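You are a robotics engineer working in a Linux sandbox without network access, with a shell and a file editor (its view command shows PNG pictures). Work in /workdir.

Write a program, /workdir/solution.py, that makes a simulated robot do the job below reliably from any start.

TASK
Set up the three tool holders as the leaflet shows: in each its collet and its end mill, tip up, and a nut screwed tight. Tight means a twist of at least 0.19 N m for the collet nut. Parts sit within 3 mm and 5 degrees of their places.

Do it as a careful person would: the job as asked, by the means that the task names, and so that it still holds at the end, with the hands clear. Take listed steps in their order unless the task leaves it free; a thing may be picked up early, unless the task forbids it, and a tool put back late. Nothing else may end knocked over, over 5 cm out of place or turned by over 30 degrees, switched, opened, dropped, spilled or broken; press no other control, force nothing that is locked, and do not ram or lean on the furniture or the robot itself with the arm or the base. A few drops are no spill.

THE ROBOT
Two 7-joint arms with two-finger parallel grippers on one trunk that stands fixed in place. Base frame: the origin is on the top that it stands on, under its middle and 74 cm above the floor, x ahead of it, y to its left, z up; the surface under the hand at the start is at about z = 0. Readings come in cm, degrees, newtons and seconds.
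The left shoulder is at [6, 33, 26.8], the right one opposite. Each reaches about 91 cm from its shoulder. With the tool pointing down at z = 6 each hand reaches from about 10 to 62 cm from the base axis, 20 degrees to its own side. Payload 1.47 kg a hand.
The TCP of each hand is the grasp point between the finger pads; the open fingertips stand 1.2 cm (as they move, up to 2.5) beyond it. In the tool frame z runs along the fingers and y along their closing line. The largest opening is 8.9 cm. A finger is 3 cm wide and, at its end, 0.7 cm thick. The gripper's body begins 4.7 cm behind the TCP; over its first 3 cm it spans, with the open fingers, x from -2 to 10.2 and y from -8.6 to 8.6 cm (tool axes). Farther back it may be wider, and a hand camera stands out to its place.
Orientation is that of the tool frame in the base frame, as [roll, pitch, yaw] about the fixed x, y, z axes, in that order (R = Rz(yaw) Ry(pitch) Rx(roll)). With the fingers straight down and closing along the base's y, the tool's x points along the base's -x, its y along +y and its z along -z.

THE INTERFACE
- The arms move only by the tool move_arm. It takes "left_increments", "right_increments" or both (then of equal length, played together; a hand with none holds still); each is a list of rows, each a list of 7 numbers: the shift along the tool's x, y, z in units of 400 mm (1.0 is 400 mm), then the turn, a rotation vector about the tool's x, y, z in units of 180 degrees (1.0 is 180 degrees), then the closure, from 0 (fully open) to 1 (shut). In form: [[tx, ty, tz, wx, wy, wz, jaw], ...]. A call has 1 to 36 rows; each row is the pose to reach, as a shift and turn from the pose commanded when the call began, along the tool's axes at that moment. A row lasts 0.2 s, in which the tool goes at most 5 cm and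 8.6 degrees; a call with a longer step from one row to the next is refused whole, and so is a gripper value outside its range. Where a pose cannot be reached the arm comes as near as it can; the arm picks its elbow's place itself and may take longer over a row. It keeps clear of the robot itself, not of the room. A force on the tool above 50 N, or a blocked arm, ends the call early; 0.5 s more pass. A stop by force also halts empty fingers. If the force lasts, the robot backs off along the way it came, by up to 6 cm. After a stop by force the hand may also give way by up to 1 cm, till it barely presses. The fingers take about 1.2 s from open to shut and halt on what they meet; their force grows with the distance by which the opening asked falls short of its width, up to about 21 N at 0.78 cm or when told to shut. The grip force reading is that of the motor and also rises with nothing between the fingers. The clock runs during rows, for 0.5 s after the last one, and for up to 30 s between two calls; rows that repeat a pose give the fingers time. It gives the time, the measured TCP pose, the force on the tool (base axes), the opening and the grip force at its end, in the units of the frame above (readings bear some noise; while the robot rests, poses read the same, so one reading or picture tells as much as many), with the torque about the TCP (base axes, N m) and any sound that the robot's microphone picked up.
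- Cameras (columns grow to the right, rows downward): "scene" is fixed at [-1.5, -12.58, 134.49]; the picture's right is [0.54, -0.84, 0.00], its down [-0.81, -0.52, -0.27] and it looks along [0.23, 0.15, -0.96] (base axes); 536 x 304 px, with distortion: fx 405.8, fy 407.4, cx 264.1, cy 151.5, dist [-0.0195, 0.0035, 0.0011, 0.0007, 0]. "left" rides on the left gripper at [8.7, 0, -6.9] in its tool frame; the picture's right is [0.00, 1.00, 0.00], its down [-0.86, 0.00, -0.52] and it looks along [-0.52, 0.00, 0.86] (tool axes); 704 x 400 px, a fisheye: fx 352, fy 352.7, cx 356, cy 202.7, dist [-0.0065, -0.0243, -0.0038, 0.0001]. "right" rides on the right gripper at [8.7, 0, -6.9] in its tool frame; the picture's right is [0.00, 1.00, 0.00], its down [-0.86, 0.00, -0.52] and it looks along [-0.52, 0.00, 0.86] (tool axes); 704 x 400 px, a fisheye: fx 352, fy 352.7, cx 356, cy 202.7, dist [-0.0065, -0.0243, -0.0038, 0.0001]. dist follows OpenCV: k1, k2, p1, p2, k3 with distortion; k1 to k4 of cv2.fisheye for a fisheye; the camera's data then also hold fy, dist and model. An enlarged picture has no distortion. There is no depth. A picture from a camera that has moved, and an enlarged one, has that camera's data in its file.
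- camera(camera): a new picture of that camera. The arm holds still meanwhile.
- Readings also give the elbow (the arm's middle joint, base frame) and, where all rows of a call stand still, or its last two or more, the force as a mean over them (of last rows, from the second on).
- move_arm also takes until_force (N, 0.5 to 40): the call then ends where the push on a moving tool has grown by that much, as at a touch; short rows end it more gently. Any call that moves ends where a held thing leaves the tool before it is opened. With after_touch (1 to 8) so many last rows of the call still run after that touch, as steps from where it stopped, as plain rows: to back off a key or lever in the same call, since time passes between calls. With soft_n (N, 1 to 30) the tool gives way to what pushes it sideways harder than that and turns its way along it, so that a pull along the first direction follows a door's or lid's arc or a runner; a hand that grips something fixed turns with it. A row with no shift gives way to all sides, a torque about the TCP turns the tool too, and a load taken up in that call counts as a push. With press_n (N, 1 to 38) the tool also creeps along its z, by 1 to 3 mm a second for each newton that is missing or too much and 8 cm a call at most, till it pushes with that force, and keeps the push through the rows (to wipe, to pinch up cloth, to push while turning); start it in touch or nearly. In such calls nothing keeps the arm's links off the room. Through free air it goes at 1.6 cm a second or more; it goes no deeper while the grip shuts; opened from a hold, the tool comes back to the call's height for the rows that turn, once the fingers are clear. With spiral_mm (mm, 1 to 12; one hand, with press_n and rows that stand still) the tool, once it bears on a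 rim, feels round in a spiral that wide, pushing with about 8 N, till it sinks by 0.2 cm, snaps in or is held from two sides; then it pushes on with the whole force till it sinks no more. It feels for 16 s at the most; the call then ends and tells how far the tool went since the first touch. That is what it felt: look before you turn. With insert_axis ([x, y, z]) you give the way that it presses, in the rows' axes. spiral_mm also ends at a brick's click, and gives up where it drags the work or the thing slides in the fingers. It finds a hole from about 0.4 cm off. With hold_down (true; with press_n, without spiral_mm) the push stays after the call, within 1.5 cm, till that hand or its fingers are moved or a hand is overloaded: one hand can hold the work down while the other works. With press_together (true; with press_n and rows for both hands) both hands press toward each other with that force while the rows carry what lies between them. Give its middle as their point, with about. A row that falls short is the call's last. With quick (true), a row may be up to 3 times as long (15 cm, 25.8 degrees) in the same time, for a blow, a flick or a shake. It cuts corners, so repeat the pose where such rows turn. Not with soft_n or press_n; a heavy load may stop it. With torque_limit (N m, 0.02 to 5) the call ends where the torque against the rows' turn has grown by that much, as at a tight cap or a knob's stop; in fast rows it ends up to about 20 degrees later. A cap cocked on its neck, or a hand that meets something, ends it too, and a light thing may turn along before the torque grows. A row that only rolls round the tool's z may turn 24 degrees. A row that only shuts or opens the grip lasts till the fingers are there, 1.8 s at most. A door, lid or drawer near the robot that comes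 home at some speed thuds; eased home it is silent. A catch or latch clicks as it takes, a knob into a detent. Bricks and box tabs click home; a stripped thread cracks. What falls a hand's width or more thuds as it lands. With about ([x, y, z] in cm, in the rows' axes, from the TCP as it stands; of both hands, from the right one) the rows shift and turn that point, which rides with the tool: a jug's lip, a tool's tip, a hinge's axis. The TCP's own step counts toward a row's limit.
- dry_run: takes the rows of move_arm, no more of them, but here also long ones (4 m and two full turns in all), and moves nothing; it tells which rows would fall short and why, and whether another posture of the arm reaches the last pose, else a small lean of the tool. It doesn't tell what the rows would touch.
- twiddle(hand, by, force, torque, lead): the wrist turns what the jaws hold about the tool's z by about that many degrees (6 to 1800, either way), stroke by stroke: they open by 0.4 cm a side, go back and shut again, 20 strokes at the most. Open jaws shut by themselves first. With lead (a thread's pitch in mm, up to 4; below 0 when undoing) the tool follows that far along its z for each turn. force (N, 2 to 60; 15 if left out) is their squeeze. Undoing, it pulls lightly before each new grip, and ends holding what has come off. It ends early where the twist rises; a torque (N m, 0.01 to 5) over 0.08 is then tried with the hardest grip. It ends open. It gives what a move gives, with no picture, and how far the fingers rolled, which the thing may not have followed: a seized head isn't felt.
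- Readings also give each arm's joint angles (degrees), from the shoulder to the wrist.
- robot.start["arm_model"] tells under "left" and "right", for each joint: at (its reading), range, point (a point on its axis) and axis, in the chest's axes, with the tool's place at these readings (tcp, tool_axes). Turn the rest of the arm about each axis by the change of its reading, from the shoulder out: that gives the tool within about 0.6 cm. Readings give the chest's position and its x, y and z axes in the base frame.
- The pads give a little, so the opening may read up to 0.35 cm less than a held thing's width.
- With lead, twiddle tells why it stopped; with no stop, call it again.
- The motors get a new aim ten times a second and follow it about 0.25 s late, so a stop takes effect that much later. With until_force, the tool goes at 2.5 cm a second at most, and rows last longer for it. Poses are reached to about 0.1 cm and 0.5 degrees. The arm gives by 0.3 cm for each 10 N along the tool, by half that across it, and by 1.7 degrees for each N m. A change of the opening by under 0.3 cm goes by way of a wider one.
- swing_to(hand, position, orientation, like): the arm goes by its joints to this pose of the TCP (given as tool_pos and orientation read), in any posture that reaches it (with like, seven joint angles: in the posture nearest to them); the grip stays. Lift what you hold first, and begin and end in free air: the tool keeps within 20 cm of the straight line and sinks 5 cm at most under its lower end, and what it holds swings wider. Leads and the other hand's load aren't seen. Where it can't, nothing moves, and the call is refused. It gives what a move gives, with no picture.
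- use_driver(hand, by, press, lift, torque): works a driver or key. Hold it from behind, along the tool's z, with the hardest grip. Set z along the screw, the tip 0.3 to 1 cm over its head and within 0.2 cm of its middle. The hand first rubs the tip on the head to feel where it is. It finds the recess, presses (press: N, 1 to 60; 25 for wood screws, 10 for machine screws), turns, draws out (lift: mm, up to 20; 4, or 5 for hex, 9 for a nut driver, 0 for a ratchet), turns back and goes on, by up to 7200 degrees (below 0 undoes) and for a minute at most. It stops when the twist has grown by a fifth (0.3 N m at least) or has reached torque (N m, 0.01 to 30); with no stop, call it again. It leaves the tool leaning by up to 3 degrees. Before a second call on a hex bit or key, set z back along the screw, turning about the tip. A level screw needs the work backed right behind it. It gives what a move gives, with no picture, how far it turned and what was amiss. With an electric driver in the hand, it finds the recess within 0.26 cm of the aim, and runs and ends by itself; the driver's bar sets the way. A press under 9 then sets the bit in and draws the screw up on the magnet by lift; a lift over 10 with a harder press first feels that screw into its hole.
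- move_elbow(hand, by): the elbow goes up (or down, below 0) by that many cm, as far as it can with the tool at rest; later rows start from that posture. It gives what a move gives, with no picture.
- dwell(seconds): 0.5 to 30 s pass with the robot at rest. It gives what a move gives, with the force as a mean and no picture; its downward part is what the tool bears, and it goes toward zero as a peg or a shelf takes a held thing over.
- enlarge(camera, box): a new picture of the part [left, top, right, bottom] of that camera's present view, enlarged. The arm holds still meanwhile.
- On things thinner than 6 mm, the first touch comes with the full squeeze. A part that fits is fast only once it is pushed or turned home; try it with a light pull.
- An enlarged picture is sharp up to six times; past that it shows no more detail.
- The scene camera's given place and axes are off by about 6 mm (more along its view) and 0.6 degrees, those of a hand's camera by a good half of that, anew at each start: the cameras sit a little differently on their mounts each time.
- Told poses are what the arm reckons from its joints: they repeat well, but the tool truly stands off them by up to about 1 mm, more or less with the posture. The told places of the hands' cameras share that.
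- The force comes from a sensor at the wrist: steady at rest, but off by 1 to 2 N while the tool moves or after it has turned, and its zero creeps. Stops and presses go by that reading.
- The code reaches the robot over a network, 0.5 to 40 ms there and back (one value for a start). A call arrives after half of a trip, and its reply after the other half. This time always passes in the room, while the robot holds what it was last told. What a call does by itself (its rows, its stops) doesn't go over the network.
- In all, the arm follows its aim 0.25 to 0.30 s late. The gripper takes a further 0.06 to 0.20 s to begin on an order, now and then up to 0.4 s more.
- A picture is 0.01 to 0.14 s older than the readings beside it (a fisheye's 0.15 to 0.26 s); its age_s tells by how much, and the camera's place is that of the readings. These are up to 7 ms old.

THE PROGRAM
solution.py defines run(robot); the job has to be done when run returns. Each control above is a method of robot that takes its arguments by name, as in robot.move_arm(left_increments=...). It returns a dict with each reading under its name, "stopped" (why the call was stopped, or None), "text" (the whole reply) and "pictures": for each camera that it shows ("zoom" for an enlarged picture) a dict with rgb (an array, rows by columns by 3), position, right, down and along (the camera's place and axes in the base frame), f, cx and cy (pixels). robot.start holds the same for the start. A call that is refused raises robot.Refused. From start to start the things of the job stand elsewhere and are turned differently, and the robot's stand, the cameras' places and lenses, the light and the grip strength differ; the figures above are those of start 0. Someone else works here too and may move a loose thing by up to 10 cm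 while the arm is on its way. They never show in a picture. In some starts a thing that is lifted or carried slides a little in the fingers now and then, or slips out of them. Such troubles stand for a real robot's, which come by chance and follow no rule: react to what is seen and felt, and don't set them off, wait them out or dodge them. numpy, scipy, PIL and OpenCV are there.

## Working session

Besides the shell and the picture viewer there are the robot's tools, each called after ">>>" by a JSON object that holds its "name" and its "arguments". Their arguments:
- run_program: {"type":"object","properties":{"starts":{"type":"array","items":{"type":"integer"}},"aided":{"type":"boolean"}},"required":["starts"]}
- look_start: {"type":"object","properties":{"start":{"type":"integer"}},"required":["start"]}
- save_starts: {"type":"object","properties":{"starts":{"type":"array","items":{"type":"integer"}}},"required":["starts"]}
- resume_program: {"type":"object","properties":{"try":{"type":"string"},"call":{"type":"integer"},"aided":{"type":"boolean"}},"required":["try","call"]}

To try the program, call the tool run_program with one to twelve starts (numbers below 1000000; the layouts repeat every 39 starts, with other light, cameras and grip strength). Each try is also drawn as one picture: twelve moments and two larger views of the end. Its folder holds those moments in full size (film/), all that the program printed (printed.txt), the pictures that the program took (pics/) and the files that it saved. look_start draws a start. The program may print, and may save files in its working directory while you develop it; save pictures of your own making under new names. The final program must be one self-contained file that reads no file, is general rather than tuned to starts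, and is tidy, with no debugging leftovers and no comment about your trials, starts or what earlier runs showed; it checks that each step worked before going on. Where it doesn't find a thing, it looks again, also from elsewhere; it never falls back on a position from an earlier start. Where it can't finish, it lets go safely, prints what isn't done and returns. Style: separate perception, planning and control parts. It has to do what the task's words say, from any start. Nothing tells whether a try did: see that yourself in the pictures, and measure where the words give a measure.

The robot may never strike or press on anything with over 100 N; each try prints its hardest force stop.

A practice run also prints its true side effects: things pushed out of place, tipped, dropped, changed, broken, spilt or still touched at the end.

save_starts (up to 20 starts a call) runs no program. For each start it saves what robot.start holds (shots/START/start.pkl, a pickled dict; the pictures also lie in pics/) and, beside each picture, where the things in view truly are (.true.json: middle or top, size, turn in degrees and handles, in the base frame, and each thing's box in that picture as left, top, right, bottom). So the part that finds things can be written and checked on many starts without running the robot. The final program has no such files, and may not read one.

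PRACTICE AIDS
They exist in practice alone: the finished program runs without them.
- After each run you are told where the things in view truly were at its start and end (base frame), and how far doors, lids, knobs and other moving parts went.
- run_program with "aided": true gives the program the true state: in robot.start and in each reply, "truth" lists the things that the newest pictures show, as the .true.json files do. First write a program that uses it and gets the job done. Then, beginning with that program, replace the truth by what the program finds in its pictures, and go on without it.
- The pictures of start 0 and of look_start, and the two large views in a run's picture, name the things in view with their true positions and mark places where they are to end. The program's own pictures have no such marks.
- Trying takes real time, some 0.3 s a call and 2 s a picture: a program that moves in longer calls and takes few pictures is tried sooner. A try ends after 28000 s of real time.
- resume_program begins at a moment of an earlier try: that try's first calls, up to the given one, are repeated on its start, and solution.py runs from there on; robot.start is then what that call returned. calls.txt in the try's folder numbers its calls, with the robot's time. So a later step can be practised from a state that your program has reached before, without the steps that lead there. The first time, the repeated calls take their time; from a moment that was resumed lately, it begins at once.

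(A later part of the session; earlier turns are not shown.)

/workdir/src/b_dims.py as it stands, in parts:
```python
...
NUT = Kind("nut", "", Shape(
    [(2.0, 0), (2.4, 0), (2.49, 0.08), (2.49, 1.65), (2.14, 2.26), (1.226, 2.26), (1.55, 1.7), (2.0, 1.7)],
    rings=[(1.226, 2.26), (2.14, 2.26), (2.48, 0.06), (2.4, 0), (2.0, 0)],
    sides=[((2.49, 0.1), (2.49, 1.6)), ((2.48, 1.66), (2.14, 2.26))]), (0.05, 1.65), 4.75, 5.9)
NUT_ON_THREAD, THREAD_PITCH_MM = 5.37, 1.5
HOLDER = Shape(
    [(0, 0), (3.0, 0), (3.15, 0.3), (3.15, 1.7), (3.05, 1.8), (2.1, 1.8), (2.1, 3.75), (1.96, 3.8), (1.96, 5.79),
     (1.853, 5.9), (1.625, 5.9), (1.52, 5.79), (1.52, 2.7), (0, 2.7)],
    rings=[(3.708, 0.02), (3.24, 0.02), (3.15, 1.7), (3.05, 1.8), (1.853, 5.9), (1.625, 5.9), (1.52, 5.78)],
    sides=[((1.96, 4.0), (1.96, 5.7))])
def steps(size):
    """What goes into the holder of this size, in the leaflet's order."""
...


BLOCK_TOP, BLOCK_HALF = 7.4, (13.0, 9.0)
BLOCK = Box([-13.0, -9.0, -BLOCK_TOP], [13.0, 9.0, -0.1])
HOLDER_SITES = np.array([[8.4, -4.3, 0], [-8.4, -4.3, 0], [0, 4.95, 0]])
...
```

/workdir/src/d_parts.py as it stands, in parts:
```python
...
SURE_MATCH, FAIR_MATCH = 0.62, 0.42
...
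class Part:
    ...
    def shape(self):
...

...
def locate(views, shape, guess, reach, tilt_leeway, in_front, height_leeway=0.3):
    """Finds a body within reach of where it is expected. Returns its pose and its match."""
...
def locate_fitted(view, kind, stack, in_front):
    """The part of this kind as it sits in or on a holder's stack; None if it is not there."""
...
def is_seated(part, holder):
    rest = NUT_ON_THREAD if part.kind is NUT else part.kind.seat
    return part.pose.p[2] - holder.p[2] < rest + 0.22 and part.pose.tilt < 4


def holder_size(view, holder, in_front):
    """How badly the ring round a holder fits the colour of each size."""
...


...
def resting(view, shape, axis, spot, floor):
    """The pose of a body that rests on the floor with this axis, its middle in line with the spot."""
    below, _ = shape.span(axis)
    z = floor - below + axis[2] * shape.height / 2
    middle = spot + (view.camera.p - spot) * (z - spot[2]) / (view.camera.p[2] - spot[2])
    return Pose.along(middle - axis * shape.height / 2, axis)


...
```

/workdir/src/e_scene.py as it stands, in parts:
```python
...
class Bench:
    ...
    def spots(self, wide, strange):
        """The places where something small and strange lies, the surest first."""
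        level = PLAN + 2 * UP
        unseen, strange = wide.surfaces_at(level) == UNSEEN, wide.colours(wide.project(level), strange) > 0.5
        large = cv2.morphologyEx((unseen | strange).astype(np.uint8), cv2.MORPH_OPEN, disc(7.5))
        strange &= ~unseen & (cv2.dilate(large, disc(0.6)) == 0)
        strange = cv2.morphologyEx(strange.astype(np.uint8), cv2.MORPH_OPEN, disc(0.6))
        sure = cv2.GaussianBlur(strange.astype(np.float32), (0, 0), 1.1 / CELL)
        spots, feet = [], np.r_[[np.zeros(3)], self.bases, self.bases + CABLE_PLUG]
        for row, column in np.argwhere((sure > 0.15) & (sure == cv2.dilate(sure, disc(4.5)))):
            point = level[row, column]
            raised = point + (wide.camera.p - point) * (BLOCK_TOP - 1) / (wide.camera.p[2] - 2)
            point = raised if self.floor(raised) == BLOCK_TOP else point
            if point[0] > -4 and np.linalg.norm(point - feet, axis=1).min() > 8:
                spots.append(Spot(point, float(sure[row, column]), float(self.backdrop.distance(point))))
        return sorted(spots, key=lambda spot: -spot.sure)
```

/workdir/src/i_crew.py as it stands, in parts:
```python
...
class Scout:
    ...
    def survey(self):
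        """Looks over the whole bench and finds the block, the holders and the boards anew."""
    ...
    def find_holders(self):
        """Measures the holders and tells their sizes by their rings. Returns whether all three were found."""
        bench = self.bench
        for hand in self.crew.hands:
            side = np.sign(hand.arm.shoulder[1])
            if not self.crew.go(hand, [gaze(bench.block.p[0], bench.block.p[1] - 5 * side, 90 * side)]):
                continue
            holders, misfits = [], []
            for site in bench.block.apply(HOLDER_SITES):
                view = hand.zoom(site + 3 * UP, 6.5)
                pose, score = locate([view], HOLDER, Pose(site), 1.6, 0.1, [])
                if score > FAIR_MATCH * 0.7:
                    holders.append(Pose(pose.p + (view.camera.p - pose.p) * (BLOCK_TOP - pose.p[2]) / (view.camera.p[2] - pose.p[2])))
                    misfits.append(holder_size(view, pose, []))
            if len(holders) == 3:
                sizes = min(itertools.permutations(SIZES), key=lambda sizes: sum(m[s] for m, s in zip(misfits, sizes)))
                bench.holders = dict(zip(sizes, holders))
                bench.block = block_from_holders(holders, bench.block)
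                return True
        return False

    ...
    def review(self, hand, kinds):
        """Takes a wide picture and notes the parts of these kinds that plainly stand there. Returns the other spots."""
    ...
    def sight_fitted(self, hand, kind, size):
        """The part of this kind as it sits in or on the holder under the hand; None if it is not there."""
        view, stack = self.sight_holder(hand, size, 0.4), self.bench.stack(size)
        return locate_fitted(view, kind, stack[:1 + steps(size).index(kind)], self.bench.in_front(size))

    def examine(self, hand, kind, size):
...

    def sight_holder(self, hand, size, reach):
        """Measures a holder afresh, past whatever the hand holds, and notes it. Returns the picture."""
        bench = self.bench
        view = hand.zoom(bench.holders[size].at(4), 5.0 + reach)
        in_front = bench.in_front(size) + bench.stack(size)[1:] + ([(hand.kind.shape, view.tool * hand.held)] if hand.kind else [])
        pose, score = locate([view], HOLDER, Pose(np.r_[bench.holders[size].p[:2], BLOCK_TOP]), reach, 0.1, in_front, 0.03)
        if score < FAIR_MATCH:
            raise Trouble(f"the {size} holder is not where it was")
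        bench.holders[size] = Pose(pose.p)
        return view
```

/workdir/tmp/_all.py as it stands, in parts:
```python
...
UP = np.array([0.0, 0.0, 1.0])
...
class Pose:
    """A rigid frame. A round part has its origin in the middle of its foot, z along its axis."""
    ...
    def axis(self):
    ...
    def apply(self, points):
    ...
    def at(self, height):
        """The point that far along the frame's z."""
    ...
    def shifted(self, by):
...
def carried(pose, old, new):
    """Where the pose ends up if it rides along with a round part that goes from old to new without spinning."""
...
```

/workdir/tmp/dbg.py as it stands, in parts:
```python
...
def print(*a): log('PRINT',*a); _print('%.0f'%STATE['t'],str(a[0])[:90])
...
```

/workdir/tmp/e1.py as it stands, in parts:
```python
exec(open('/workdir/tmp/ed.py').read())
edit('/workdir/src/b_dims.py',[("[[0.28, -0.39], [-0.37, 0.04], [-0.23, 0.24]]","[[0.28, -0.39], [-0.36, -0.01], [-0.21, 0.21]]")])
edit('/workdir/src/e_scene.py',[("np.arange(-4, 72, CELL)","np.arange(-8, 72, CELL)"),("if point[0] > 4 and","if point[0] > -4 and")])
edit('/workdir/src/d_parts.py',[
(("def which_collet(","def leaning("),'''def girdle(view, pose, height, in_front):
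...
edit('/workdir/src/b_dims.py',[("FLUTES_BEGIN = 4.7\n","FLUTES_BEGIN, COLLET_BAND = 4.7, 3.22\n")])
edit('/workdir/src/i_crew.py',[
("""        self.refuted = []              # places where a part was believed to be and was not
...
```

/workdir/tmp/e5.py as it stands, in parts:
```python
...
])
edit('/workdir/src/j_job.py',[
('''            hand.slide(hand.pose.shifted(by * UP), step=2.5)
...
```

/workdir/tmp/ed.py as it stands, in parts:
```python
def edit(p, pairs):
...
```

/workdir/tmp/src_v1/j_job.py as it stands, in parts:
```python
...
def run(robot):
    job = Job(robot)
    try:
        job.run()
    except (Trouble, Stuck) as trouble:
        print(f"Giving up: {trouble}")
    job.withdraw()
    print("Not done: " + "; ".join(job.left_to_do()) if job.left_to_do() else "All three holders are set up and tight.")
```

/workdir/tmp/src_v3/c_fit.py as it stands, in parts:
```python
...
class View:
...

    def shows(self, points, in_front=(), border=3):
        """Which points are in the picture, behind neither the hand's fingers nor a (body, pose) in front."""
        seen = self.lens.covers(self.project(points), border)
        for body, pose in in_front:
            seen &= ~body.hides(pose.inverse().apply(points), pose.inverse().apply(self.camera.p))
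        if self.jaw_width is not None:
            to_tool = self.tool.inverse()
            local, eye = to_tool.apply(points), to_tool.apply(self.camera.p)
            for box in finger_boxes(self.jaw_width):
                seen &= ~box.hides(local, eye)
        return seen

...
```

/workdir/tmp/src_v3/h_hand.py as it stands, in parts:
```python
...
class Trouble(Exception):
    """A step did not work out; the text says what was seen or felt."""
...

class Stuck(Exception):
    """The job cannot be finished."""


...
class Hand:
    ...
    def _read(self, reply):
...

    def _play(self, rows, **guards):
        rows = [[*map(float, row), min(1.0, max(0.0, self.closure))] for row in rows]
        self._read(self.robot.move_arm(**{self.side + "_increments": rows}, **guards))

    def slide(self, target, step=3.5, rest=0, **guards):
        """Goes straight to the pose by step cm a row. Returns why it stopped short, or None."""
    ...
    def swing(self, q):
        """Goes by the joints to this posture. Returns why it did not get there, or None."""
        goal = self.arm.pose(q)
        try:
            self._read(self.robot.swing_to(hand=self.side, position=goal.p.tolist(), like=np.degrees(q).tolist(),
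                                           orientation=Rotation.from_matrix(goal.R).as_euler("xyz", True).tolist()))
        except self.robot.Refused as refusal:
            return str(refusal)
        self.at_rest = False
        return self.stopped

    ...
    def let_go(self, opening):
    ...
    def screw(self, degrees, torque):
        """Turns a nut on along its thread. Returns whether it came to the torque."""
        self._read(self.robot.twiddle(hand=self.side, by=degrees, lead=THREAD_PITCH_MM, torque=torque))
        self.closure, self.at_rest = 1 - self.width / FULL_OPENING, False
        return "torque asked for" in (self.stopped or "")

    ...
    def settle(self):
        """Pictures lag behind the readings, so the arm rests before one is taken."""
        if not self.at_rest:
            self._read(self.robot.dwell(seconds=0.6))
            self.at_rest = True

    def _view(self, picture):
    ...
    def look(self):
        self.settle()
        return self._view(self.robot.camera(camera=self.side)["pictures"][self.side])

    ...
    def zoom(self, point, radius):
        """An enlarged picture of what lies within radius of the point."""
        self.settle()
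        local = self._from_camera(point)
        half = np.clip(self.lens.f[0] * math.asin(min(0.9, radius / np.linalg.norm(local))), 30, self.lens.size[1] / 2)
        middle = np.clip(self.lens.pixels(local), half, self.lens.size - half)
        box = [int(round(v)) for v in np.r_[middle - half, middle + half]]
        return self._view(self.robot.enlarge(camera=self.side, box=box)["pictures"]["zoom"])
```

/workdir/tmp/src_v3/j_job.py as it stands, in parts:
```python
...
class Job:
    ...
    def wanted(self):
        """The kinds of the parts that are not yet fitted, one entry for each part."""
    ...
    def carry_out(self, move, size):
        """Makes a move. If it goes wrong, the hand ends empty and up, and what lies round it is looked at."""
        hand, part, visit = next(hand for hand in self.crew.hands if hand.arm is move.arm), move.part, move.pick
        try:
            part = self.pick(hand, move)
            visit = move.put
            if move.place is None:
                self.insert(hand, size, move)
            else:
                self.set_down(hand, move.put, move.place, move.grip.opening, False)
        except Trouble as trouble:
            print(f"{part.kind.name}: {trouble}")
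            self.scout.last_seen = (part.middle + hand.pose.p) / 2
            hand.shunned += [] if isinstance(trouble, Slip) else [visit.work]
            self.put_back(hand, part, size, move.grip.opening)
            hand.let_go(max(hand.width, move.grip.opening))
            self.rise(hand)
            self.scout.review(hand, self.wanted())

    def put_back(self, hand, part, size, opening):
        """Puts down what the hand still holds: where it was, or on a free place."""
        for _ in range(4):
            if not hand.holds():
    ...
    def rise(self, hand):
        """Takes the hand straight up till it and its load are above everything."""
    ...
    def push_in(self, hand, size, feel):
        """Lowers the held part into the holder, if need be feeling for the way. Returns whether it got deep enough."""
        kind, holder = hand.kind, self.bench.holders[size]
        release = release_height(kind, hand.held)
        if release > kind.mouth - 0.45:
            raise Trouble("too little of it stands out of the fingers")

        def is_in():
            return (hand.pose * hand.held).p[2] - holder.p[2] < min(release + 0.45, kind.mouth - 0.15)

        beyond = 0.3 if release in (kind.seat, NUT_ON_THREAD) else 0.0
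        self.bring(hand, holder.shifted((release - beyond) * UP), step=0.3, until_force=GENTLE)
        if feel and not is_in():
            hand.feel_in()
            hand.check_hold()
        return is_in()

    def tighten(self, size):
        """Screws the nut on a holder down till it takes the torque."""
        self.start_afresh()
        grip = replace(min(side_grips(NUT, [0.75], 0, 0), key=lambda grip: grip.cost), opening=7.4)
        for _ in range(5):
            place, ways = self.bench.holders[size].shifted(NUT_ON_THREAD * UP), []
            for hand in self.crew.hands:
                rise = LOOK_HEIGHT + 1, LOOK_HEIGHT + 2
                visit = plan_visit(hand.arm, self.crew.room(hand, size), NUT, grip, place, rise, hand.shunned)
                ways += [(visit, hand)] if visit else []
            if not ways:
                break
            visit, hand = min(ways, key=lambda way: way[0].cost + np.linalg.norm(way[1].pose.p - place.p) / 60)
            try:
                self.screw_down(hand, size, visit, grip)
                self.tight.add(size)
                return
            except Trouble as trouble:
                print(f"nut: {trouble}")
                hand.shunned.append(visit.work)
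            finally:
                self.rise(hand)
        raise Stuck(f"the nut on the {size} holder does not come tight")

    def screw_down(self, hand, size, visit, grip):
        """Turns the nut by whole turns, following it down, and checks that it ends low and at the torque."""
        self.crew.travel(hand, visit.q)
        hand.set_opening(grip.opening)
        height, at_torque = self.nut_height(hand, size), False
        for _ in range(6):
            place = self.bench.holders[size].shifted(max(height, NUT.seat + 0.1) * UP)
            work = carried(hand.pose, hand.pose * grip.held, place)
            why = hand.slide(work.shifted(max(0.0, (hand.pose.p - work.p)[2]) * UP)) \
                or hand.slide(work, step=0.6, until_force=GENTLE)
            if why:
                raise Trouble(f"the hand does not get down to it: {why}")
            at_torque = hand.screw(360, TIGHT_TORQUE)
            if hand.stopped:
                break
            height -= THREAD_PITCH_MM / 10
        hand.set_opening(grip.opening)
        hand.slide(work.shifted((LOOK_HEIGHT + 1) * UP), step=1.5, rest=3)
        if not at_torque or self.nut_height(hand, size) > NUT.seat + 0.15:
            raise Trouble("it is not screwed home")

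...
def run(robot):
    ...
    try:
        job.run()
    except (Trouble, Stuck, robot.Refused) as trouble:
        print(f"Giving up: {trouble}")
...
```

```bash
cd /workdir; cat src/g_plan.py; cat tmp/dbg.py; cat tmp/ed.py
```

```text
# ======================================================================================
# Planning: how to hold a part, and how to come at a place with it
# ======================================================================================

TILTS = (0, 10, -10, 20, -20, 30, -30, 45, -45, 60, -60, 75, -75, 90, -90)
FREE_LENGTHS = {"collet": (2.2, 1.7), "end mill": (4.7, 3.4), "nut": (0.75, 0.4)}
LOOSE_FREE_LENGTHS = {"collet": (1.0, 0.45), "end mill": (3.4, 2.2, 0.8, -0.6, -1.6), "nut": (0.4, 0.15, -0.7)}
LOOK_HEIGHT = 6.0


@dataclass(frozen=True)
class Grip:
    """A way to hold a part: its pose in the tool frame, and the opening for coming and going."""
    held: Pose
    opening: float
    cost: float


@dataclass(frozen=True)
class Visit:
    """The tool's pose at a place of work, and the posture from which it comes straight down to it."""
    work: Pose
    q: np.ndarray
    cost: float


@dataclass(frozen=True)
class Move:
    """How an arm gets a part from where it is into its holder or, if a place is given, to that place on the way."""
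    arm: Arm
    part: Part
    grip: Grip
    pick: Visit
    put: Visit
    place: Pose
    cost: float


def is_endwise(held):
    """Whether the fingers press on a part's ends rather than on its sides."""
    return abs(held.axis[1]) > 0.7


def held_width(kind, held):
    return kind.shape.height if is_endwise(held) else 2 * kind.shape.radius


def free_length(kind, held):
    """How far a held part's foot stands out beyond the fingers."""
    tip = fingertip(held_width(kind, held))
    return held.inverse().apply([[x, 0, z] for x in (-1.6, 1.6) for z in (tip, tip - 4)])[:, 2].min()


def centred(kind, held):
    """The pose that a part takes once the fingers have shut on it: midway between the pads and flat against them."""
    half, axis = kind.shape.height / 2, unit(held.axis * ([0, 1, 0] if is_endwise(held) else [1, 0, 1]))
    return carried(held, held, Pose.along(held.at(half) * [1, 0, 1] - half * axis, axis))


def release_height(kind, held):
    """How far above the block a part's foot is let go: where it comes to rest, unless the fingers cannot follow."""
    return NUT_ON_THREAD if kind is NUT else max(kind.seat, kind.mouth - free_length(kind, held) + 0.25)


def finger_offsets(kind, tilt, lying):
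    """How far aside of a part's axis the middle of the fingertips may go. Under a lying part there is the floor."""
    if lying:
        depths = np.unique(np.minimum([0.7, 1.1, 1.5, 2.0], kind.shape.radius - 0.12))
        return np.sign(tilt) * (depths - 1.6 * math.cos(math.radians(tilt))) if abs(tilt) > 25 else ()
    return np.sign(tilt) * np.array([-0.8, -0.4, 0.0, 0.3, 0.7, 1.1]) if abs(tilt) > 25 else (0.0, 0.6, -0.6)


def side_grips(kind, free_lengths, before, after, from_foot=False):
    """The sound ways to hold a part by its sides, when it leans by these angles before and after.

    The hand comes from the part's top or its foot, and may be tilted against it about the closing line.
    """
    width, height, found = 2 * kind.shape.radius, kind.shape.height, []
    tip, barrel = fingertip(width), np.arange(*kind.barrel, 0.05)[:, None] * UP
    flip = Pose(height * UP, turn([math.pi, 0, 0])) if from_foot else Pose(np.zeros(3))
    leans = np.abs(180 * from_foot - np.array([before, after]))
    for tilt, (rank, free) in itertools.product(TILTS, enumerate(free_lengths)):
        R, off_upright = pointing_down(0, tilt), np.abs(leans - abs(tilt))
        if off_upright.max() > 96:
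            continue
        level = free + 1.6 * abs(math.sin(math.radians(tilt)))
        for aside in finger_offsets(kind, tilt, np.abs(leans - 90).min() < 20):
            held = Pose(np.array([aside, 0, level]) - tip * R[:, 2], R).inverse() * flip
            x, _, z = held.apply(barrel).T
            inside = np.minimum(1.5 - np.abs(x), np.minimum(tip - z, z - tip + 3.5))
            touch = 0.05 * (inside > 0.05).sum()
            if touch >= 0.75 and inside.max() > 0.25:
                cost = (off_upright / 50 + (off_upright / 70) ** 2).sum() + 0.7 * rank + max(0.0, 1.3 - touch) \
                    + max(0.0, 0.8 - inside.max()) + 0.5 * abs(aside) * (abs(tilt) < 25)
                found += [Grip(held, width + 1.6, cost), Grip(held, width + 0.8, cost + 0.8)]
    return found


def end_grips(kind):
    """The ways to hold a lying part by its ends."""
    width, found = kind.shape.height, []
    depths = np.unique(np.minimum([-0.15, 0.2, 0.7], kind.shape.radius - 0.12))
    for depth, aside, spare in itertools.product(depths, (0, 0.7, -0.7, 1.3, -1.3), (1.6, 1.0, 0.55)):
        if width + spare < FULL_OPENING:
            for way in (1, -1):
                held = Pose.along([aside, -way * width / 2, fingertip(width) - depth], [0, way, 0])
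                found.append(Grip(held, width + spare, 3.0 - depth + abs(aside) - spare / 2 + 1.5 * (depth < 0)))
    return found


def load_points(kind, held):
    """Points on the outside of the hand and of the part that it holds."""
    shape = kind.shape
    part = np.concatenate([circle(shape.radius, z, 8) for z in np.linspace(0, shape.height, 4)])
    return np.concatenate([hand_points(held_width(kind, held)), held.apply(part)])


def plan_visit(arm, room, kind, grip, place, rise, shunned, in_front=()):
    """The best way to bring the hand down on a part that is, or is to be, at the place; or None.

    The tool rises from there by the two lengths in rise, the needed and the wanted one. It keeps away from the
    shunned tool poses.
    """
    frame = Pose.along(place.p, place.axis)
    tools = [frame * Pose.level(np.zeros(3), spin) * grip.held.inverse() for spin in range(0, 360, 10)]
    p, R = stacked(tools)
    bulk = np.concatenate([hand_points(grip.opening), finger_points(held_width(kind, grip.held))])
    room_left = room.clearance(p, R, bulk)
    usable = np.flatnonzero((room_left > 0.3) & (np.abs(R[:, 2, 1]) < 0.35) & (R[:, 2, 2] < 0.1))
    if not len(usable):
        return None
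    cost = 0.5 / np.clip(room_left, 0.1, 2.5) + 2 * np.abs(R[:, 2, 1]) + (1 + R[:, 2, 2]) + 0.2 * len(shunned)
    for k in usable:
        eye, rim = (tools[k] * CAMERA_MOUNT).p + LOOK_HEIGHT * UP, place.apply(circle(kind.shape.radius, 1.5, 8))
        cost[k] += 2 * sum(body.hides(at.inverse().apply(rim), at.inverse().apply(eye)).mean() for body, at in in_front)
        changes = [tools[k].change_to(other) for other in shunned]
        cost[k] += 2 * sum(np.linalg.norm(change[:3]) < 3 and np.linalg.norm(change[3:]) < 0.5 for change in changes)
    q, which = arm.postures(p[usable], R[usable])
    which = usable[which]
    cost, worst, best = cost[which], np.zeros(len(q)), None
    for height in np.linspace(0, rise[1], math.ceil(rise[1] / 2.5) + 1):
        if not len(q):
            break
        q, miss = arm.solve(p[which] + height * UP, R[which], q, 3)
        clearance = arm.clearance(q, room, bulk[::3])
        sound = (miss < 0.05) & (arm.slack(q) > 2.5) & (clearance > 0.4)
        if height:
            sound &= room.clearance(p + height * UP, R, bulk[::3])[which] > 0.3
        worst = np.maximum(worst, arm.strain(q) + 1 / np.clip(clearance, 0.1, 4))
        q, which, cost, worst = q[sound], which[sound], cost[sound], worst[sound]
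        if len(q) and height >= rise[0]:
            total = cost + worst + 0.08 * (rise[1] - height)
            if best is None or total.min() < best.cost:
                best = Visit(tools[which[total.argmin()]], q[total.argmin()], float(total.min()))
    return best


def free_places(bench, room, shoulder, near):
    """Places on bare bench with room all round for a hand; the nearest and most open first."""
    bare = cv2.erode(bench.bare.astype(np.uint8), disc(6)) > 0
    points = PLAN[::6, ::6][bare[::6, ::6]]
    reach = np.linalg.norm((points - shoulder)[:, :2], axis=1)
    points = points[(reach > 22) & (reach < 52) & (points[:, 0] > 10)]
    if len(points):
        space = np.minimum(room.distance(points[None])[0] - 1, room.distance(points[None] + 8 * UP)[0] - 4)
        order = np.argsort(np.linalg.norm(points - near, axis=1) / 15 + 9 / np.clip(space, 0.1, 7))
        points = points[order][space[order] > 2.5]
    places = []
    for point in points:
        if len(places) < 4 and all(np.linalg.norm(point - other) > 9 for other in places):
            places.append(point)
    return places


class MovePlanner:
    """Plans how one arm brings one part toward the holder of a size, keeping away from the shunned tool poses."""

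    def __init__(self, bench, arm, capsules, part, size, shunned):
        self.bench, self.arm, self.part, self.kind, self.size = bench, arm, part, part.kind, size
        self.shunned = shunned
        self.at_part = Room(bench.solids(part), bench.backdrop, capsules)
        self.at_holder = Room(bench.solids(part, size), bench.backdrop, capsules)
        self.top = max(bench.stack_top(size) for size in SIZES) + 2.0

    def pick(self, grip):
        rise = LOOK_HEIGHT + 1, max(self.top - self.part.pose.p[2], LOOK_HEIGHT + 2)
        return plan_visit(self.arm, self.at_part, self.kind, grip, self.part.pose, rise, self.shunned,
                          [(BLOCK, self.bench.block)])

    def put(self, grip, place=None):
        if place:
            return plan_visit(self.arm, self.at_part, self.kind, grip, place, (LOOK_HEIGHT, self.top), self.shunned)
        place = self.bench.holders[self.size].shifted(release_height(self.kind, grip.held) * UP)
        rise = self.bench.stack_top(self.size) + 1.5 - place.p[2], self.top + 1.0 - place.p[2]
        return plan_visit(self.arm, self.at_holder, self.kind, grip, place, rise, self.shunned)

    def transfer(self, options, places, bound):
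        """The best move with one of the grips to the first of the places that it suits, if it costs less than bound."""
        best = None
        for grip in sorted(options, key=lambda grip: grip.cost) if places else ():
            if grip.cost + 1.8 > bound:
                break
            pick = self.pick(grip)
            for place in places if pick and grip.cost + pick.cost + 0.8 < bound else ():
                put = self.put(grip, place)
                if put and grip.cost + pick.cost + put.cost < bound:
                    best = Move(self.arm, self.part, grip, pick, put, place, grip.cost + pick.cost + put.cost)
                    bound = best.cost
                    break
        return best

    @cached_property
    def spots(self):
        return free_places(self.bench, self.at_part, self.arm.shoulder, self.part.middle)

    def upright_places(self):
        return [Pose(spot) for spot in self.spots if self.kind.sort != "end mill"]

    @cached_property
    def lying_places(self):
        """Places to lay the part down from where it can go on to the holder or be stood up; the handiest first."""
        shape, now, ways, rated = self.kind.shape, self.part, [], []
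        options = sorted(side_grips(self.kind, FREE_LENGTHS[self.kind.sort], 90, 0), key=lambda grip: -grip.cost)
        for grip in {round(grip.held.axis[0], 2): grip for grip in options}.values():
            onward = next(filter(None, (self.put(grip, place) for place in [None] + self.upright_places())), None)
            ways += [(grip.cost + onward.cost, grip)] if onward else []
        for (rank, spot), angle in itertools.product(enumerate(self.spots), range(0, 360, 45)):
            place = Pose.along(spot + shape.radius * UP - heading(angle) * shape.height / 2, heading(angle))
            if np.linalg.norm(spot - now.middle) > 4 or angle_between(place.axis, now.pose.axis) > 20:
                for cost, grip in sorted(ways, key=lambda way: way[0])[:4]:
                    visit = self.put(grip, place)
                    if visit and cost + visit.cost < 9.0:
                        rated.append((cost + visit.cost + 0.2 * rank, place))
                        break
        return [place for _, place in sorted(rated, key=lambda entry: entry[0])[:12]]

    def straight(self, bound):
        options = side_grips(self.kind, FREE_LENGTHS[self.kind.sort], self.part.pose.tilt, 0)
        return self.transfer(options, [None], bound)

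    def stand_up(self, bound):
        options = side_grips(self.kind, LOOSE_FREE_LENGTHS[self.kind.sort], self.part.pose.tilt, 0)
        return self.transfer(options, self.upright_places(), bound)

    def stand_on_head(self, bound):
        sort, height = self.kind.sort, self.kind.shape.height
        options = side_grips(self.kind, LOOSE_FREE_LENGTHS[sort], self.part.pose.tilt, 180, from_foot=True)
        places = [place for place in self.upright_places() if np.linalg.norm(place.p - self.part.middle) > 8]
        return self.transfer(options, [Pose.along(place.at(height), -UP) for place in places], bound)

    def lay_down(self, bound):
        sort, tilt = self.kind.sort, self.part.pose.tilt
        options = [grip for from_foot in (False, True)
                   for grip in side_grips(self.kind, LOOSE_FREE_LENGTHS[sort], tilt, 90, from_foot=from_foot)]
        options += end_grips(self.kind) if abs(tilt - 90) < 20 else []
        return self.transfer(options, self.lying_places, bound)

    def way_out(self, grip):
        """The best visit and place for putting down the part that is held with this grip; or None."""
        places = [self.part.pose] + self.upright_places() + self.lying_places
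        visits = [(self.put(grip, place), place) for place in places]
        return min(((visit, place) for visit, place in visits if visit), default=None,
                   key=lambda way: way[0].cost + way[1].tilt / 60)


def cheapest(planners, way, bound):
    best = None
    for planner in planners:
        best = way(planner, best.cost - 0.3 if best else bound) or best
        if best and best.cost < 3.5:
            break
    return best


def best_detour(planners):
    """A move to a free place: upright if that can be done, else lying, else upside down."""
    ways = (MovePlanner.stand_up, 9.0), (MovePlanner.lay_down, 11.0), (MovePlanner.stand_on_head, 11.0)
    return next(filter(None, (cheapest(planners, way, bound) for way, bound in ways)), None)


def best_move(planners):
    """Straight into the holder; or, where that is awkward, first to a free place."""
    move = cheapest(planners, MovePlanner.straight, 10.0)
    if move and move.cost > 6.0:
        return cheapest(planners, MovePlanner.stand_up, move.cost - 1.5) or move
    return move or best_detour(planners)


def gaze(x, y, yaw):
    """The tool pose whose camera looks down from high above this point."""
    R = pointing_down(yaw, -10)
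    return Pose(np.array([x, y, 38.0]) - R @ CAMERA_MOUNT.p, R)


def stations(arm):
    """Three ranks of poses to look at the bench from: the usual ones, then those for a closer search."""
    side = np.sign(arm.shoulder[1])
    return ([gaze(30, side * y, side * 90) for y in (-6, 8, 22, 36)],
            [gaze(x, side * y, side * 90) for x, ys in ((18, (16, 4, -8)), (43, (-6, 8, 22, 36))) for y in ys],
            [gaze(x, side * y, -side * 90) for x, ys in ((24, (46, 30, 14)), (40, (14, 30, 46))) for y in ys])


# ---------------- debugging harness (not part of the solution)
import pickle, time, traceback
np.set_printoptions(suppress=True,precision=2,linewidth=200)
LOG=open('log.txt','w'); STATE={'t':0,'truth':[],'n':0,'tag':''}
_print=print
def log(*a): _print('%6.1f'%STATE['t'],*a,file=LOG,flush=True)
def print(*a): log('PRINT',*a); _print('%.0f'%STATE['t'],str(a[0])[:90])
SEEN={}
READ={}
def watch(rep):
    READ.update({k:v for k,v in rep.items() if k.endswith(('tool_pos','finger_force'))})
    for t in rep.get('truth') or []:
        if 'centre' not in t: continue
        c=np.array(t['centre']); old=SEEN.setdefault(t['name'],[])
        if any(np.linalg.norm(c-o)<.45 for o in old): continue
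        if any(np.linalg.norm(c-READ[h+'_tool_pos'])<7 and READ[h+'_finger_force']>5 for h in('left','right')): continue
        if len(old)>=(3 if t['name']=='collet nut' else 1) and not(c[2]>12 and t.get('tilt',0)<1): log('TRUTH',t['name'],'now',c,'t',t.get('tilt'),'before',old[-3:])
        old.append(c)
class Spy:
    def __init__(s,r): s._r=r; s.start=r.start; s.Refused=r.Refused
    def __getattr__(s,n):
        def f(**k):
            rep=getattr(s._r,n)(**k); STATE['t']=rep.get('time_s',STATE['t']); STATE['rep']=rep
            if rep.get('truth'): STATE['truth']=rep['truth']
            watch(rep)
            extra=[l for l in rep.get('text','').split('\n') if l and ('reach' in l or not l.startswith(('left_','right_','left ','right ','chest','time_s','stopped: None')))]
            extra=[e for e in extra if not e.startswith('stops so far')]
            if n not in('camera','enlarge') and (rep.get('stopped') or extra):
                h=k.get('hand') or ('left' if 'left_increments' in k else 'right')
                log('   ',n,h,rep[h+'_tool_pos'],'F',rep[h+'_force'],'w',rep[h+'_gripper_width'],str(rep.get('stopped'))[:110],[e[:260] for e in extra if not e.startswith('stopped')])
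            return rep
        return f
_v=Hand._view
def _view(self,picture):
    STATE['n']+=1; name='v%03d'%STATE['n']
    cv2.imwrite(name+'.jpg',picture['rgb'][:,:,::-1],[1,97])
    pickle.dump({**{k:v for k,v in picture.items() if k!='rgb'},'width':self.width,'q':self.q,'he':self.mount_error,'side':self.side,'held':self.held and (self.held.p,self.held.R),'kind':self.kind and self.kind.name,'truth':STATE['truth']},open(name+'.pkl','wb'))
    return _v(self,picture)
Hand._view=_view
def near(p):
    T=[t for t in STATE['truth'] if 'centre' in t and t['name'].endswith(('collet','nut','mill'))]
    if not T: return ''
    t=min(T,key=lambda t:np.linalg.norm(p-t['centre'])); return '| true %s d=%s t%s'%(t['name'],p-t['centre'],t['tilt'])
def P(part): return '%s %s t%.1f m%.2f %s'%(part.kind.name,part.middle,part.pose.tilt,part.match,near(part.middle))
def wrap(owner,name,show=None,enter=None):
    g=globals(); f=getattr(owner,name) if owner else g[name]
    def w(*a,**k):
        if enter: log(name,enter(*a))
        t=time.process_time(); r=f(*a,**k)
        if show: log('  ',name,'v%03d'%STATE['n'],'%.1fs'%(time.process_time()-t),show(r,*a))
        return r
    setattr(owner,name,w) if owner else g.__setitem__(name,w)
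wrap(None,'recognise',lambda r,g,spot,*a:P(r[0])+' ev%.2f spot%s x%d'%(r[1],spot,len(g)))
wrap(None,'locate_loose',lambda r,*a:P(r))
_st=shines_through
def shines_through(*a):
    r=_st(*a); STATE['oe']=r; return r
wrap(None,'has_mill',lambda r,*a:'%s %.2f'%(r,STATE['oe']))
wrap(None,'locate_held',lambda r,v,k,e:'%s ax%s m%.2f change %s %s'%(r[0].p,r[0].axis,r[1],r[0].p-e.p,near((v.tool*r[0]).at(k.shape.height/2))))
wrap(None,'locate_fitted',lambda r,v,k,st,*a:'%s %s t%.1f m%.2f %s'%(k.name,r.pose.p-st[0][1].p,r.pose.tilt,r.match,near(r.middle)) if r else k.name+' none '+near(st[0][1].at(6)))
_loc=locate
def locate(views,shape,guess,*a):
    r=_loc(views,shape,guess,*a)
    if shape is HOLDER: log('   holder v%03d'%STATE['n'],r[0].p,'moved',r[0].p-guess.p,'m%.2f'%r[1])
    return r
wrap(None,'calibrate',lambda r,*a:'%s %s deg %s'%(r[0][:3],np.degrees(r[0][3:]),r[1].p))
wrap(Scout,'survey',lambda r,s:'block %s %.0f boards %s holders %s'%(s.bench.block.p,s.bench.block.yaw,[b and (b.p,round(b.yaw)) for b in(s.bench.collet_board,s.bench.mill_board)],{k:v.p for k,v in s.bench.holders.items()}))
def M(m,job,*a):
    if m is None:
        B=job.bench; T=lambda p:p and (p.p,p.R)
        pickle.dump(dict(block=T(B.block),cb=T(B.collet_board),mb=T(B.mill_board),holders={k:T(v) for k,v in B.holders.items()},sockets=B.sockets,fitted={k:len(v) for k,v in B.fitted.items()},parts=[(p.kind.name,T(p.pose),p.in_socket) for p in B.parts],bare=B.bare,backdrop=(B.backdrop.y,B.backdrop.front),ask=(a[0].name,a[1])),open('none%d.pkl'%STATE['t'],'wb'))
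        return 'NONE'
    part=m.part; g=m.grip
    return '%s %s %s gt%s fr%.1f o%.1f c%.1f+%.1f+%.1f q%s q%s'%('left' if m.arm is job.crew.hands[0].arm else 'right',P(part),'->%s t%.0f'%(m.place.p,m.place.tilt) if m.place else '','END' if is_endwise(g.held) else round(math.degrees(math.atan2(-g.held.axis[0],-g.held.axis[2]))),free_length(part.kind,g.held),g.opening,g.cost,m.pick.cost,m.put.cost,np.degrees(m.pick.q).round(),np.degrees(m.put.q).round())
wrap(Job,'plan',M)
wrap(Job,'fit',None,lambda s,k,z:k.name+' '+z)
wrap(Job,'tighten',None,lambda s,z:z)
for n in('insert','set_down','put_back'): wrap(Job,n,None,lambda s,h,*a:'%s w%.2f'%(h.side,h.width))
wrap(Hand,'let_go',None,lambda h,*a:'foot %s F%s'%(h.held and (h.pose*h.held).p,h.force))
wrap(Hand,'feel_in',None,lambda h:'')
wrap(Scout,'inspect',None,lambda s,k:k.name)
wrap(Scout,'review',None,lambda s,h,*a:'%s %s v%03d'%(h.side,h.pose.p.round(),STATE['n']+1))
_run=run
def run(robot):
    watch(robot.start)
    try: _run(Spy(robot))
    except Exception: log(traceback.format_exc()); _print('CRASH',traceback.format_exc()[-150:])
    log('end')
def edit(p, pairs):
    s=open(p).read()
    for a,b in pairs:
        if isinstance(a,tuple):
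            i=s.index(a[0]); j=s.index(a[1],i) if a[1] else len(s); s=s[:i]+b+s[j:]
        else:
            assert s.count(a)==1,(p,a,s.count(a)); s=s.replace(a,b)
    open(p,'w').write(s)
```

```bash
cd /workdir; cp -r src tmp/src_v4; ls runs | tail -30; grep -h -n "twiddle\|tighten\|PRINT" runs/025_start116/log.txt | cut -c1-420 | tail -40
```

```text
022_start22
022_start23
023_start12
023_start13
023_start20
023_start22
024_start22
024_start24
024_start25
024_start26
024_start27
024_start28
024_start29
024_start30
024_start31
024_start32
024_start33
024_start34
025_start113
025_start114
025_start115
025_start116
025_start117
025_start118
025_start119
025_start120
025_start121
025_start122
025_start123
025_start27
160: 429.3 tighten small
163: 458.5     twiddle right [23.35, -1.4, 15.6] F [-0.1, -0.8, 0.4] w 7.44 None ['fingers rolled: 360.0', 'strokes: 3']
164: 490.2     twiddle right [23.3, -1.49, 15.45] F [-0.1, -0.1, -0.1] w 7.44 None ['fingers rolled: 360.0', 'strokes: 3']
165: 521.7     twiddle right [23.28, -1.48, 15.42] F [-0.2, 0.0, -0.1] w 7.44 None ['fingers rolled: 360.0', 'strokes: 3']
166: 553.1     twiddle right [23.25, -1.55, 15.17] F [0.0, 0.1, -0.2] w 7.47 None ['fingers rolled: 360.0', 'strokes: 3']
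167: 577.2     twiddle right [23.3, -1.46, 15.24] F [0.0, 0.6, -0.2] w 7.36 the twist at the wrist rose to the torque asked for ['fingers rolled: 1.0', 'strokes: 2']
190: 631.5 tighten medium
193: 670.1     twiddle left [32.55, -10.02, 15.56] F [-0.1, 0.2, 0.3] w 7.44 None ['fingers rolled: 360.0', 'strokes: 4']
194: 702.4     twiddle left [32.54, -9.99, 15.56] F [-0.1, -0.2, -0.1] w 7.44 None ['fingers rolled: 360.0', 'strokes: 4']
195: 734.7     twiddle left [32.5, -9.97, 15.35] F [-0.4, 0.1, -0.1] w 7.44 None ['fingers rolled: 360.0', 'strokes: 4']
196: 775.7     twiddle left [32.51, -9.9, 15.32] F [0.8, 4.6, 2.5] w 5.0 the arm has no room for the strokes ['fingers rolled: 203.0', 'strokes: 7']
198: 777.9 PRINT nut: it is not screwed home
201: 810.8     twiddle left [32.5, -9.97, 15.14] F [0.3, 1.6, 0.9] w 7.44 the twist at the wrist rose to the torque asked for ['fingers rolled: 138.0', 'strokes: 3']
221: 857.7 tighten large
224: 905.6     twiddle left [23.34, -18.51, 15.62] F [0.1, 0.0, 0.3] w 7.44 None ['fingers rolled: 360.0', 'strokes: 4']
225: 944.3     twiddle left [23.31, -18.45, 15.48] F [0.2, 0.2, -0.2] w 7.44 None ['fingers rolled: 360.0', 'strokes: 4']
226: 974.5     twiddle left [23.4, -18.45, 15.3] F [0.6, 0.0, 0.0] w 7.44 None ['fingers rolled: 360.0', 'strokes: 3']
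227:1022.7     twiddle left [23.39, -18.5, 15.36] F [-0.6, -0.4, -0.1] w 7.47 the twist at the wrist rose to the torque asked for ['fingers rolled: 314.0', 'strokes: 5']
230:1030.9 PRINT All three holders are set up and tight.
```

```bash
cd /workdir; grep -h -B6 -A6 "is not where it was" runs/025_start118/log.txt | cut -c1-260; ls runs/025_start116 | grep -v "^v[0-9]" ; grep -n twiddle runs/025_start116/calls.txt | cut -c1-250
```

```text
 686.2    holder v111 [33.54  4.05  7.42] moved [0.02 0.03 0.02] m0.81
 691.0    locate_held v112 0.4s [ 1.81 -0.01  2.6 ] ax[-0.71  0.01 -0.7 ] m0.57 change [ 0.01 -0.01 -0.01] | true collet nut d=[0.06 0.01 0.01] t0
 691.0    holder v113 [33.51  4.04  7.38] moved [-0.03 -0.   -0.02] m0.82
 694.6     move_arm left [33.92, 4.24, 15.85] F [0.0, 0.6, 0.3] w 4.92 stopped in row 7 (left hand): the force on the tool changed by as much as was asked; the commanded pose now li []
 694.6 let_go foot [33.38  4.04 12.74] F[0.  0.6 0.3]
 697.9    holder v114 [33.51  4.03  7.4 ] moved [-0.   -0.01 -0.  ] m0.39
 697.9 PRINT nut: the large holder is not where it was
 697.9 put_back left w6.56
 697.9 let_go foot [33.52  4.06 19.38] F[ 0.1  0.2 -0.1]
 699.7 review left [34.  4. 24.] v115
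 700.8 inspect nut
 706.8    holder v116 [33.44  4.04  7.37] moved [-0.07  0.   -0.03] m0.60
 706.8    locate_fitted v116 0.3s nut [-0.   -0.    5.39] t0.5 m0.84 | true collet nut d=[ 0.03  0.04 -0.  ] t0
calls.txt
film
film.png
log.txt
pics
printed.txt
solution.py
303:303 458.5 s twiddle
306:306 490.2 s twiddle
309:309 521.7 s twiddle
312:312 553.1 s twiddle
315:315 577.2 s twiddle
357:357 670.1 s twiddle
360:360 702.4 s twiddle
363:363 734.7 s twiddle
366:366 775.7 s twiddle
378:378 810.8 s twiddle
418:418 905.6 s twiddle
421:421 944.3 s twiddle
424:424 974.5 s twiddle
427:427 1022.7 s twiddle
```

```bash
cd /workdir; grep -h "TRUTH" runs/02[0-5]*/log.txt | awk '{$1="";print}' | sed 's/ now.*//' | sort | uniq -c; grep -h PRINT runs/02[45]*/log.txt | awk '{$1="";print}' | cut -c1-110 | sort | uniq -c | sort -rn; grep "not seen where" runs/02[2-5]*/log.txt | cut -c1-150
```

```text
     35  TRUTH collet nut
      4  TRUTH grey t-shirt
     14  TRUTH large collet
      3  TRUTH large end mill
     27  TRUTH medium collet
      6  TRUTH medium end mill
     19  TRUTH small collet
      1  TRUTH small end mill
     23  PRINT All three holders are set up and tight.
      9  PRINT nut: it has slipped out of the fingers
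      3  PRINT small collet: it is not seen where it was
      3  PRINT medium collet: it has slipped out of the fingers
      2  PRINT small collet: it has slipped out of the fingers
      2  PRINT nut: it is not seen where it was
      2  PRINT large collet: it has slipped out of the fingers
      1  PRINT small collet: the hand does not get down to it: stopped in row 7 (left hand): the force on the tool cha
      1  PRINT small collet: it does not get down to the bench: stopped in row 9 (left hand): the force on the tool ch
      1  PRINT nut: the right hand does not get there: it found no way there; nothing moved
      1  PRINT nut: the large holder is not where it was
      1  PRINT nut: the hand does not get down to it: stopped in row 8 (left hand): the force on the tool changed by a
      1  PRINT nut: it is not screwed home
      1  PRINT medium end mill: it has slipped out of the fingers
      1  PRINT medium collet: the medium holder is not where it was
      1  PRINT medium collet: it is not seen where it was
      1  PRINT large end mill: it has slipped out of the fingers
      1  PRINT large collet: it lies another way round
      1  PRINT large collet: it is not seen to sit properly in the holder
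      1  PRINT Not done: the large holder lacks its nut; the nut of the large holder is not tight
      1  PRINT Giving up: no way is found to take the nut to its holder
runs/022_start13/log.txt: 288.4 PRINT medium collet: it is not seen where it was
runs/022_start15/log.txt: 338.7 PRINT nut: it is not seen where it was
runs/022_start16/log.txt: 230.9 PRINT medium collet: it is not seen where it was
runs/022_start19/log.txt: 133.6 PRINT small collet: it is not seen where it was
runs/022_start23/log.txt: 121.9 PRINT small collet: it is not seen where it was
runs/022_start23/log.txt: 180.7 PRINT small collet: it is not seen where it was
runs/023_start22/log.txt: 291.2 PRINT small collet: it is not seen where it was
runs/024_start26/log.txt: 490.1 PRINT nut: it is not seen where it was
runs/025_start115/log.txt: 111.5 PRINT small collet: it is not seen where it was
runs/025_start117/log.txt: 111.8 PRINT small collet: it is not seen where it was
runs/025_start120/log.txt: 139.9 PRINT medium collet: it is not seen where it was
runs/025_start121/log.txt: 129.0 PRINT small collet: it is not seen where it was
runs/025_start122/log.txt: 732.3 PRINT nut: it is not seen where it was
```

```bash
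cd /workdir; cat > tmp/e50.py <<'EOF'
exec(open('/workdir/tmp/ed.py').read())
edit('src/h_hand.py', [
('''class Stuck(Exception):''', '''class Displaced(Trouble):
    """A holder is not where it was."""


class Stuck(Exception):'''),
('''    def _play(self, rows, **guards):
        rows = [[*map(float, row), min(1.0, max(0.0, self.closure))] for row in rows]
        self._read(self.robot.move_arm(**{self.side + "_increments": rows}, **guards))
''', '''    def _call(self, control, **arguments):
        try:
            return getattr(self.robot, control)(**arguments)
        except self.robot.Refused as refusal:
            raise Trouble(f"{control} is refused: {refusal}") from refusal

    def _play(self, rows, **guards):
        rows = [[*map(float, row), min(1.0, max(0.0, self.closure))] for row in rows]
        self._read(self._call("move_arm", **{self.side + "_increments": rows}, **guards))
'''),
('''        try:
            self._read(self.robot.swing_to(hand=self.side, position=goal.p.tolist(), like=np.degrees(q).tolist(),
                                           orientation=Rotation.from_matrix(goal.R).as_euler("xyz", True).tolist()))
        except self.robot.Refused as refusal:
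            return str(refusal)
''', '''        try:
            self._read(self._call("swing_to", hand=self.side, position=goal.p.tolist(), like=np.degrees(q).tolist(),
                                  orientation=Rotation.from_matrix(goal.R).as_euler("xyz", True).tolist()))
        except Trouble as refusal:
            return str(refusal)
'''),
('self._read(self.robot.twiddle(hand=self.side,', 'self._read(self._call("twiddle", hand=self.side,'),
('self._read(self.robot.dwell(seconds=0.6))', 'self._read(self._call("dwell", seconds=0.6))'),
('self._view(self.robot.camera(camera=self.side)[', 'self._view(self._call("camera", camera=self.side)['),
('self._view(self.robot.enlarge(camera=self.side,', 'self._view(self._call("enlarge", camera=self.side,'),
])
edit('src/b_dims.py', [
('''BLOCK_TOP, BLOCK_HALF = 7.4''', '''def rest_height(kind):
    """How far above the block's top a part's foot comes to rest when it is put in; a nut stops on the thread."""
    return NUT_ON_THREAD if kind is NUT else kind.seat


BLOCK_TOP, BLOCK_HALF = 7.4'''),
])
edit('src/d_parts.py', [
('''    rest = NUT_ON_THREAD if part.kind is NUT else part.kind.seat
    return part.pose.p[2] - holder.p[2] < rest + 0.22 and part.pose.tilt < 4
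''', '''    return part.pose.p[2] - holder.p[2] < rest_height(part.kind) + 0.22 and part.pose.tilt < 4
'''),
])
edit('src/i_crew.py', [
('''            holders, misfits = [], []
            for site in bench.block.apply(HOLDER_SITES):
                view = hand.zoom(site + 3 * UP, 6.5)
                pose, score = locate([view], HOLDER, Pose(site), 1.6, 0.1, [])
                if score > FAIR_MATCH * 0.7:
                    holders.append(Pose(pose.p + (view.camera.p - pose.p) * (BLOCK_TOP - pose.p[2]) / (view.camera.p[2] - pose.p[2])))
                    misfits.append(holder_size(view, pose, []))
''', '''            holders, misfits = [], []
            fitted = [body for size in bench.holders for body in bench.stack(size)[1:]]
            for site in bench.block.apply(HOLDER_SITES):
                view = hand.zoom(site + 3 * UP, 6.5)
                pose, score = locate([view], HOLDER, Pose(site), 1.6, 0.1, fitted)
                if score > FAIR_MATCH * 0.7:
                    holders.append(Pose(view.in_line_with(pose.p, BLOCK_TOP)))
                    misfits.append(holder_size(view, pose, fitted))
'''),
('''        view, stack = self.sight_holder(hand, size, 0.4), self.bench.stack(size)
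        return locate_fitted(view, kind, stack[:1 + steps(size).index(kind)], self.bench.in_front(size))
''', '''        expected = kind.shape, self.bench.holders[size].shifted(rest_height(kind) * UP)
        view, stack = self.sight_holder(hand, size, 0.4, [expected]), self.bench.stack(size)
        return locate_fitted(view, kind, stack[:1 + steps(size).index(kind)], self.bench.in_front(size))
'''),
(('''    def sight_holder(self, hand, size, reach):''', None), '''    def sight_holder(self, hand, size, reach, in_front=()):
        """Measures a holder afresh, past whatever the hand holds, and notes it. Returns the picture."""
        bench = self.bench
        view = hand.zoom(bench.holders[size].at(4), 5.0 + reach)
        load = [(hand.kind.shape, view.tool * hand.held)] if hand.kind else []
        in_front = [*in_front, *load, *bench.in_front(size), *bench.stack(size)[1:]]
        guess = Pose(np.r_[bench.holders[size].p[:2], BLOCK_TOP])
        pose, score = locate([view], HOLDER, guess, reach, 0.1, in_front, 0.03)
        if score < FAIR_MATCH:
            raise Displaced(f"the {size} holder is not where it was")
        bench.holders[size] = Pose(pose.p)
        return view
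'''),
])
edit('src/c_fit.py', [
('''    def shows(self, points''', '''    def in_line_with(self, point, z):
        """The point at height z on the line of sight through this one."""
        return point + (self.camera.p - point) * (z - point[2]) / (self.camera.p[2] - point[2])

    def shows(self, points'''),
])
edit('src/d_parts.py', [
('''    z = floor - below + axis[2] * shape.height / 2
    middle = spot + (view.camera.p - spot) * (z - spot[2]) / (view.camera.p[2] - spot[2])
''', '''    middle = view.in_line_with(spot, floor - below + axis[2] * shape.height / 2)
'''),
])
edit('src/e_scene.py', [
('''            raised = point + (wide.camera.p - point) * (BLOCK_TOP - 1) / (wide.camera.p[2] - 2)
''', '''            raised = wide.in_line_with(point, BLOCK_TOP + 1)
'''),
])
edit('src/j_job.py', [
('''            self.rise(hand)
            self.scout.review(hand, self.wanted())

    def put_back''', '''            self.rise(hand)
            self.scout.review(hand, self.wanted())
            if isinstance(trouble, Displaced):
                self.scout.survey()

    def put_back'''),
('''        beyond = 0.3 if release in (kind.seat, NUT_ON_THREAD) else 0.0''', '''        beyond = 0.3 if release == rest_height(kind) else 0.0'''),
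('''                self.tight.add(size)
                return
            except Trouble as trouble:
                print(f"nut: {trouble}")
                hand.shunned.append(visit.work)
            finally:
                self.rise(hand)
''', '''                self.tight.add(size)
                self.rise(hand)
                return
            except Trouble as trouble:
                print(f"nut: {trouble}")
                hand.shunned.append(visit.work)
                hand.let_go(grip.opening)
                self.rise(hand)
                if isinstance(trouble, Displaced):
                    self.scout.survey()
'''),
('''            work = carried(hand.pose, hand.pose * grip.held, place)
            why = hand.slide(work.shifted(max''', '''            work = carried(visit.work, visit.work * grip.held, place)
            why = hand.slide(work.shifted(max'''),
('''    except (Trouble, Stuck, robot.Refused) as trouble:''', '''    except (Trouble, Stuck) as trouble:'''),
])
EOF
python tmp/e50.py; cat src/*.py | awk 'length>120{print FILENAME": "length": "$0}'; for f in src/*.py; do awk -v f=$f 'length>120{print f":"NR}' $f; done | wc -l; python -m pyflakes --version; python -m pycodestyle --version
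```

```text
-: 121:     """For each pixel, 1 where an edge with that normal runs through it, 0 where none does, below 0 where one crosses."""
-: 122:     """Finds a part between the fingers, where it may have slid or turned. Returns it in the tool frame, and its match."""
-: 136:         guesses = [best_shift([view], kind.shape, tool * pivot.nudged([0, 0, 0, 0, math.radians(tilt), 0]) * pivot.inverse() * expected,
-: 121:     """How plainly the edges of the bodies behind show where this body would cover them: 1 as elsewhere, 0 not at all."""
-: 121:             strength, hidden = on_edges(view, pixels, normals, 1.0), shape.hides((pose.inverse() * at).apply(local), eye)
-: 135:         guesses = [best_shift([view], kind.shape, Pose.along(holder.at(height + half) - half * axis, axis), shifts, step / 2, in_front)
-: 129:     x = start + fit_edges(lambda x: [(view, view.told.nudged((start + x)[:6]), HOLDER, Pose((start + x)[6:])) for view in views],
-: 124:                                     (math.hypot(axis[0], axis[1]) * shape.height * 0.35, 0.0), shape.radius, bearing(axis)))
-: 121:         """Finds how a hand's camera sits on its mount, by looking at an empty holder with the hand turned three ways."""
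-: 121:         if seen.match < needed or (seen.in_socket and not has_mill(view, size, seen.pose, [(SOCKETS[size], seen.pose)])):
-: 122:         hand.slide(hand.pose.shifted(max(LOOK_HEIGHT, bench.stack_top(size) - hand.pose.p[2] + 3) * UP), step=1.5, rest=3)
11
python3.13: No module named pyflakes
python3.13: No module named pycodestyle
```

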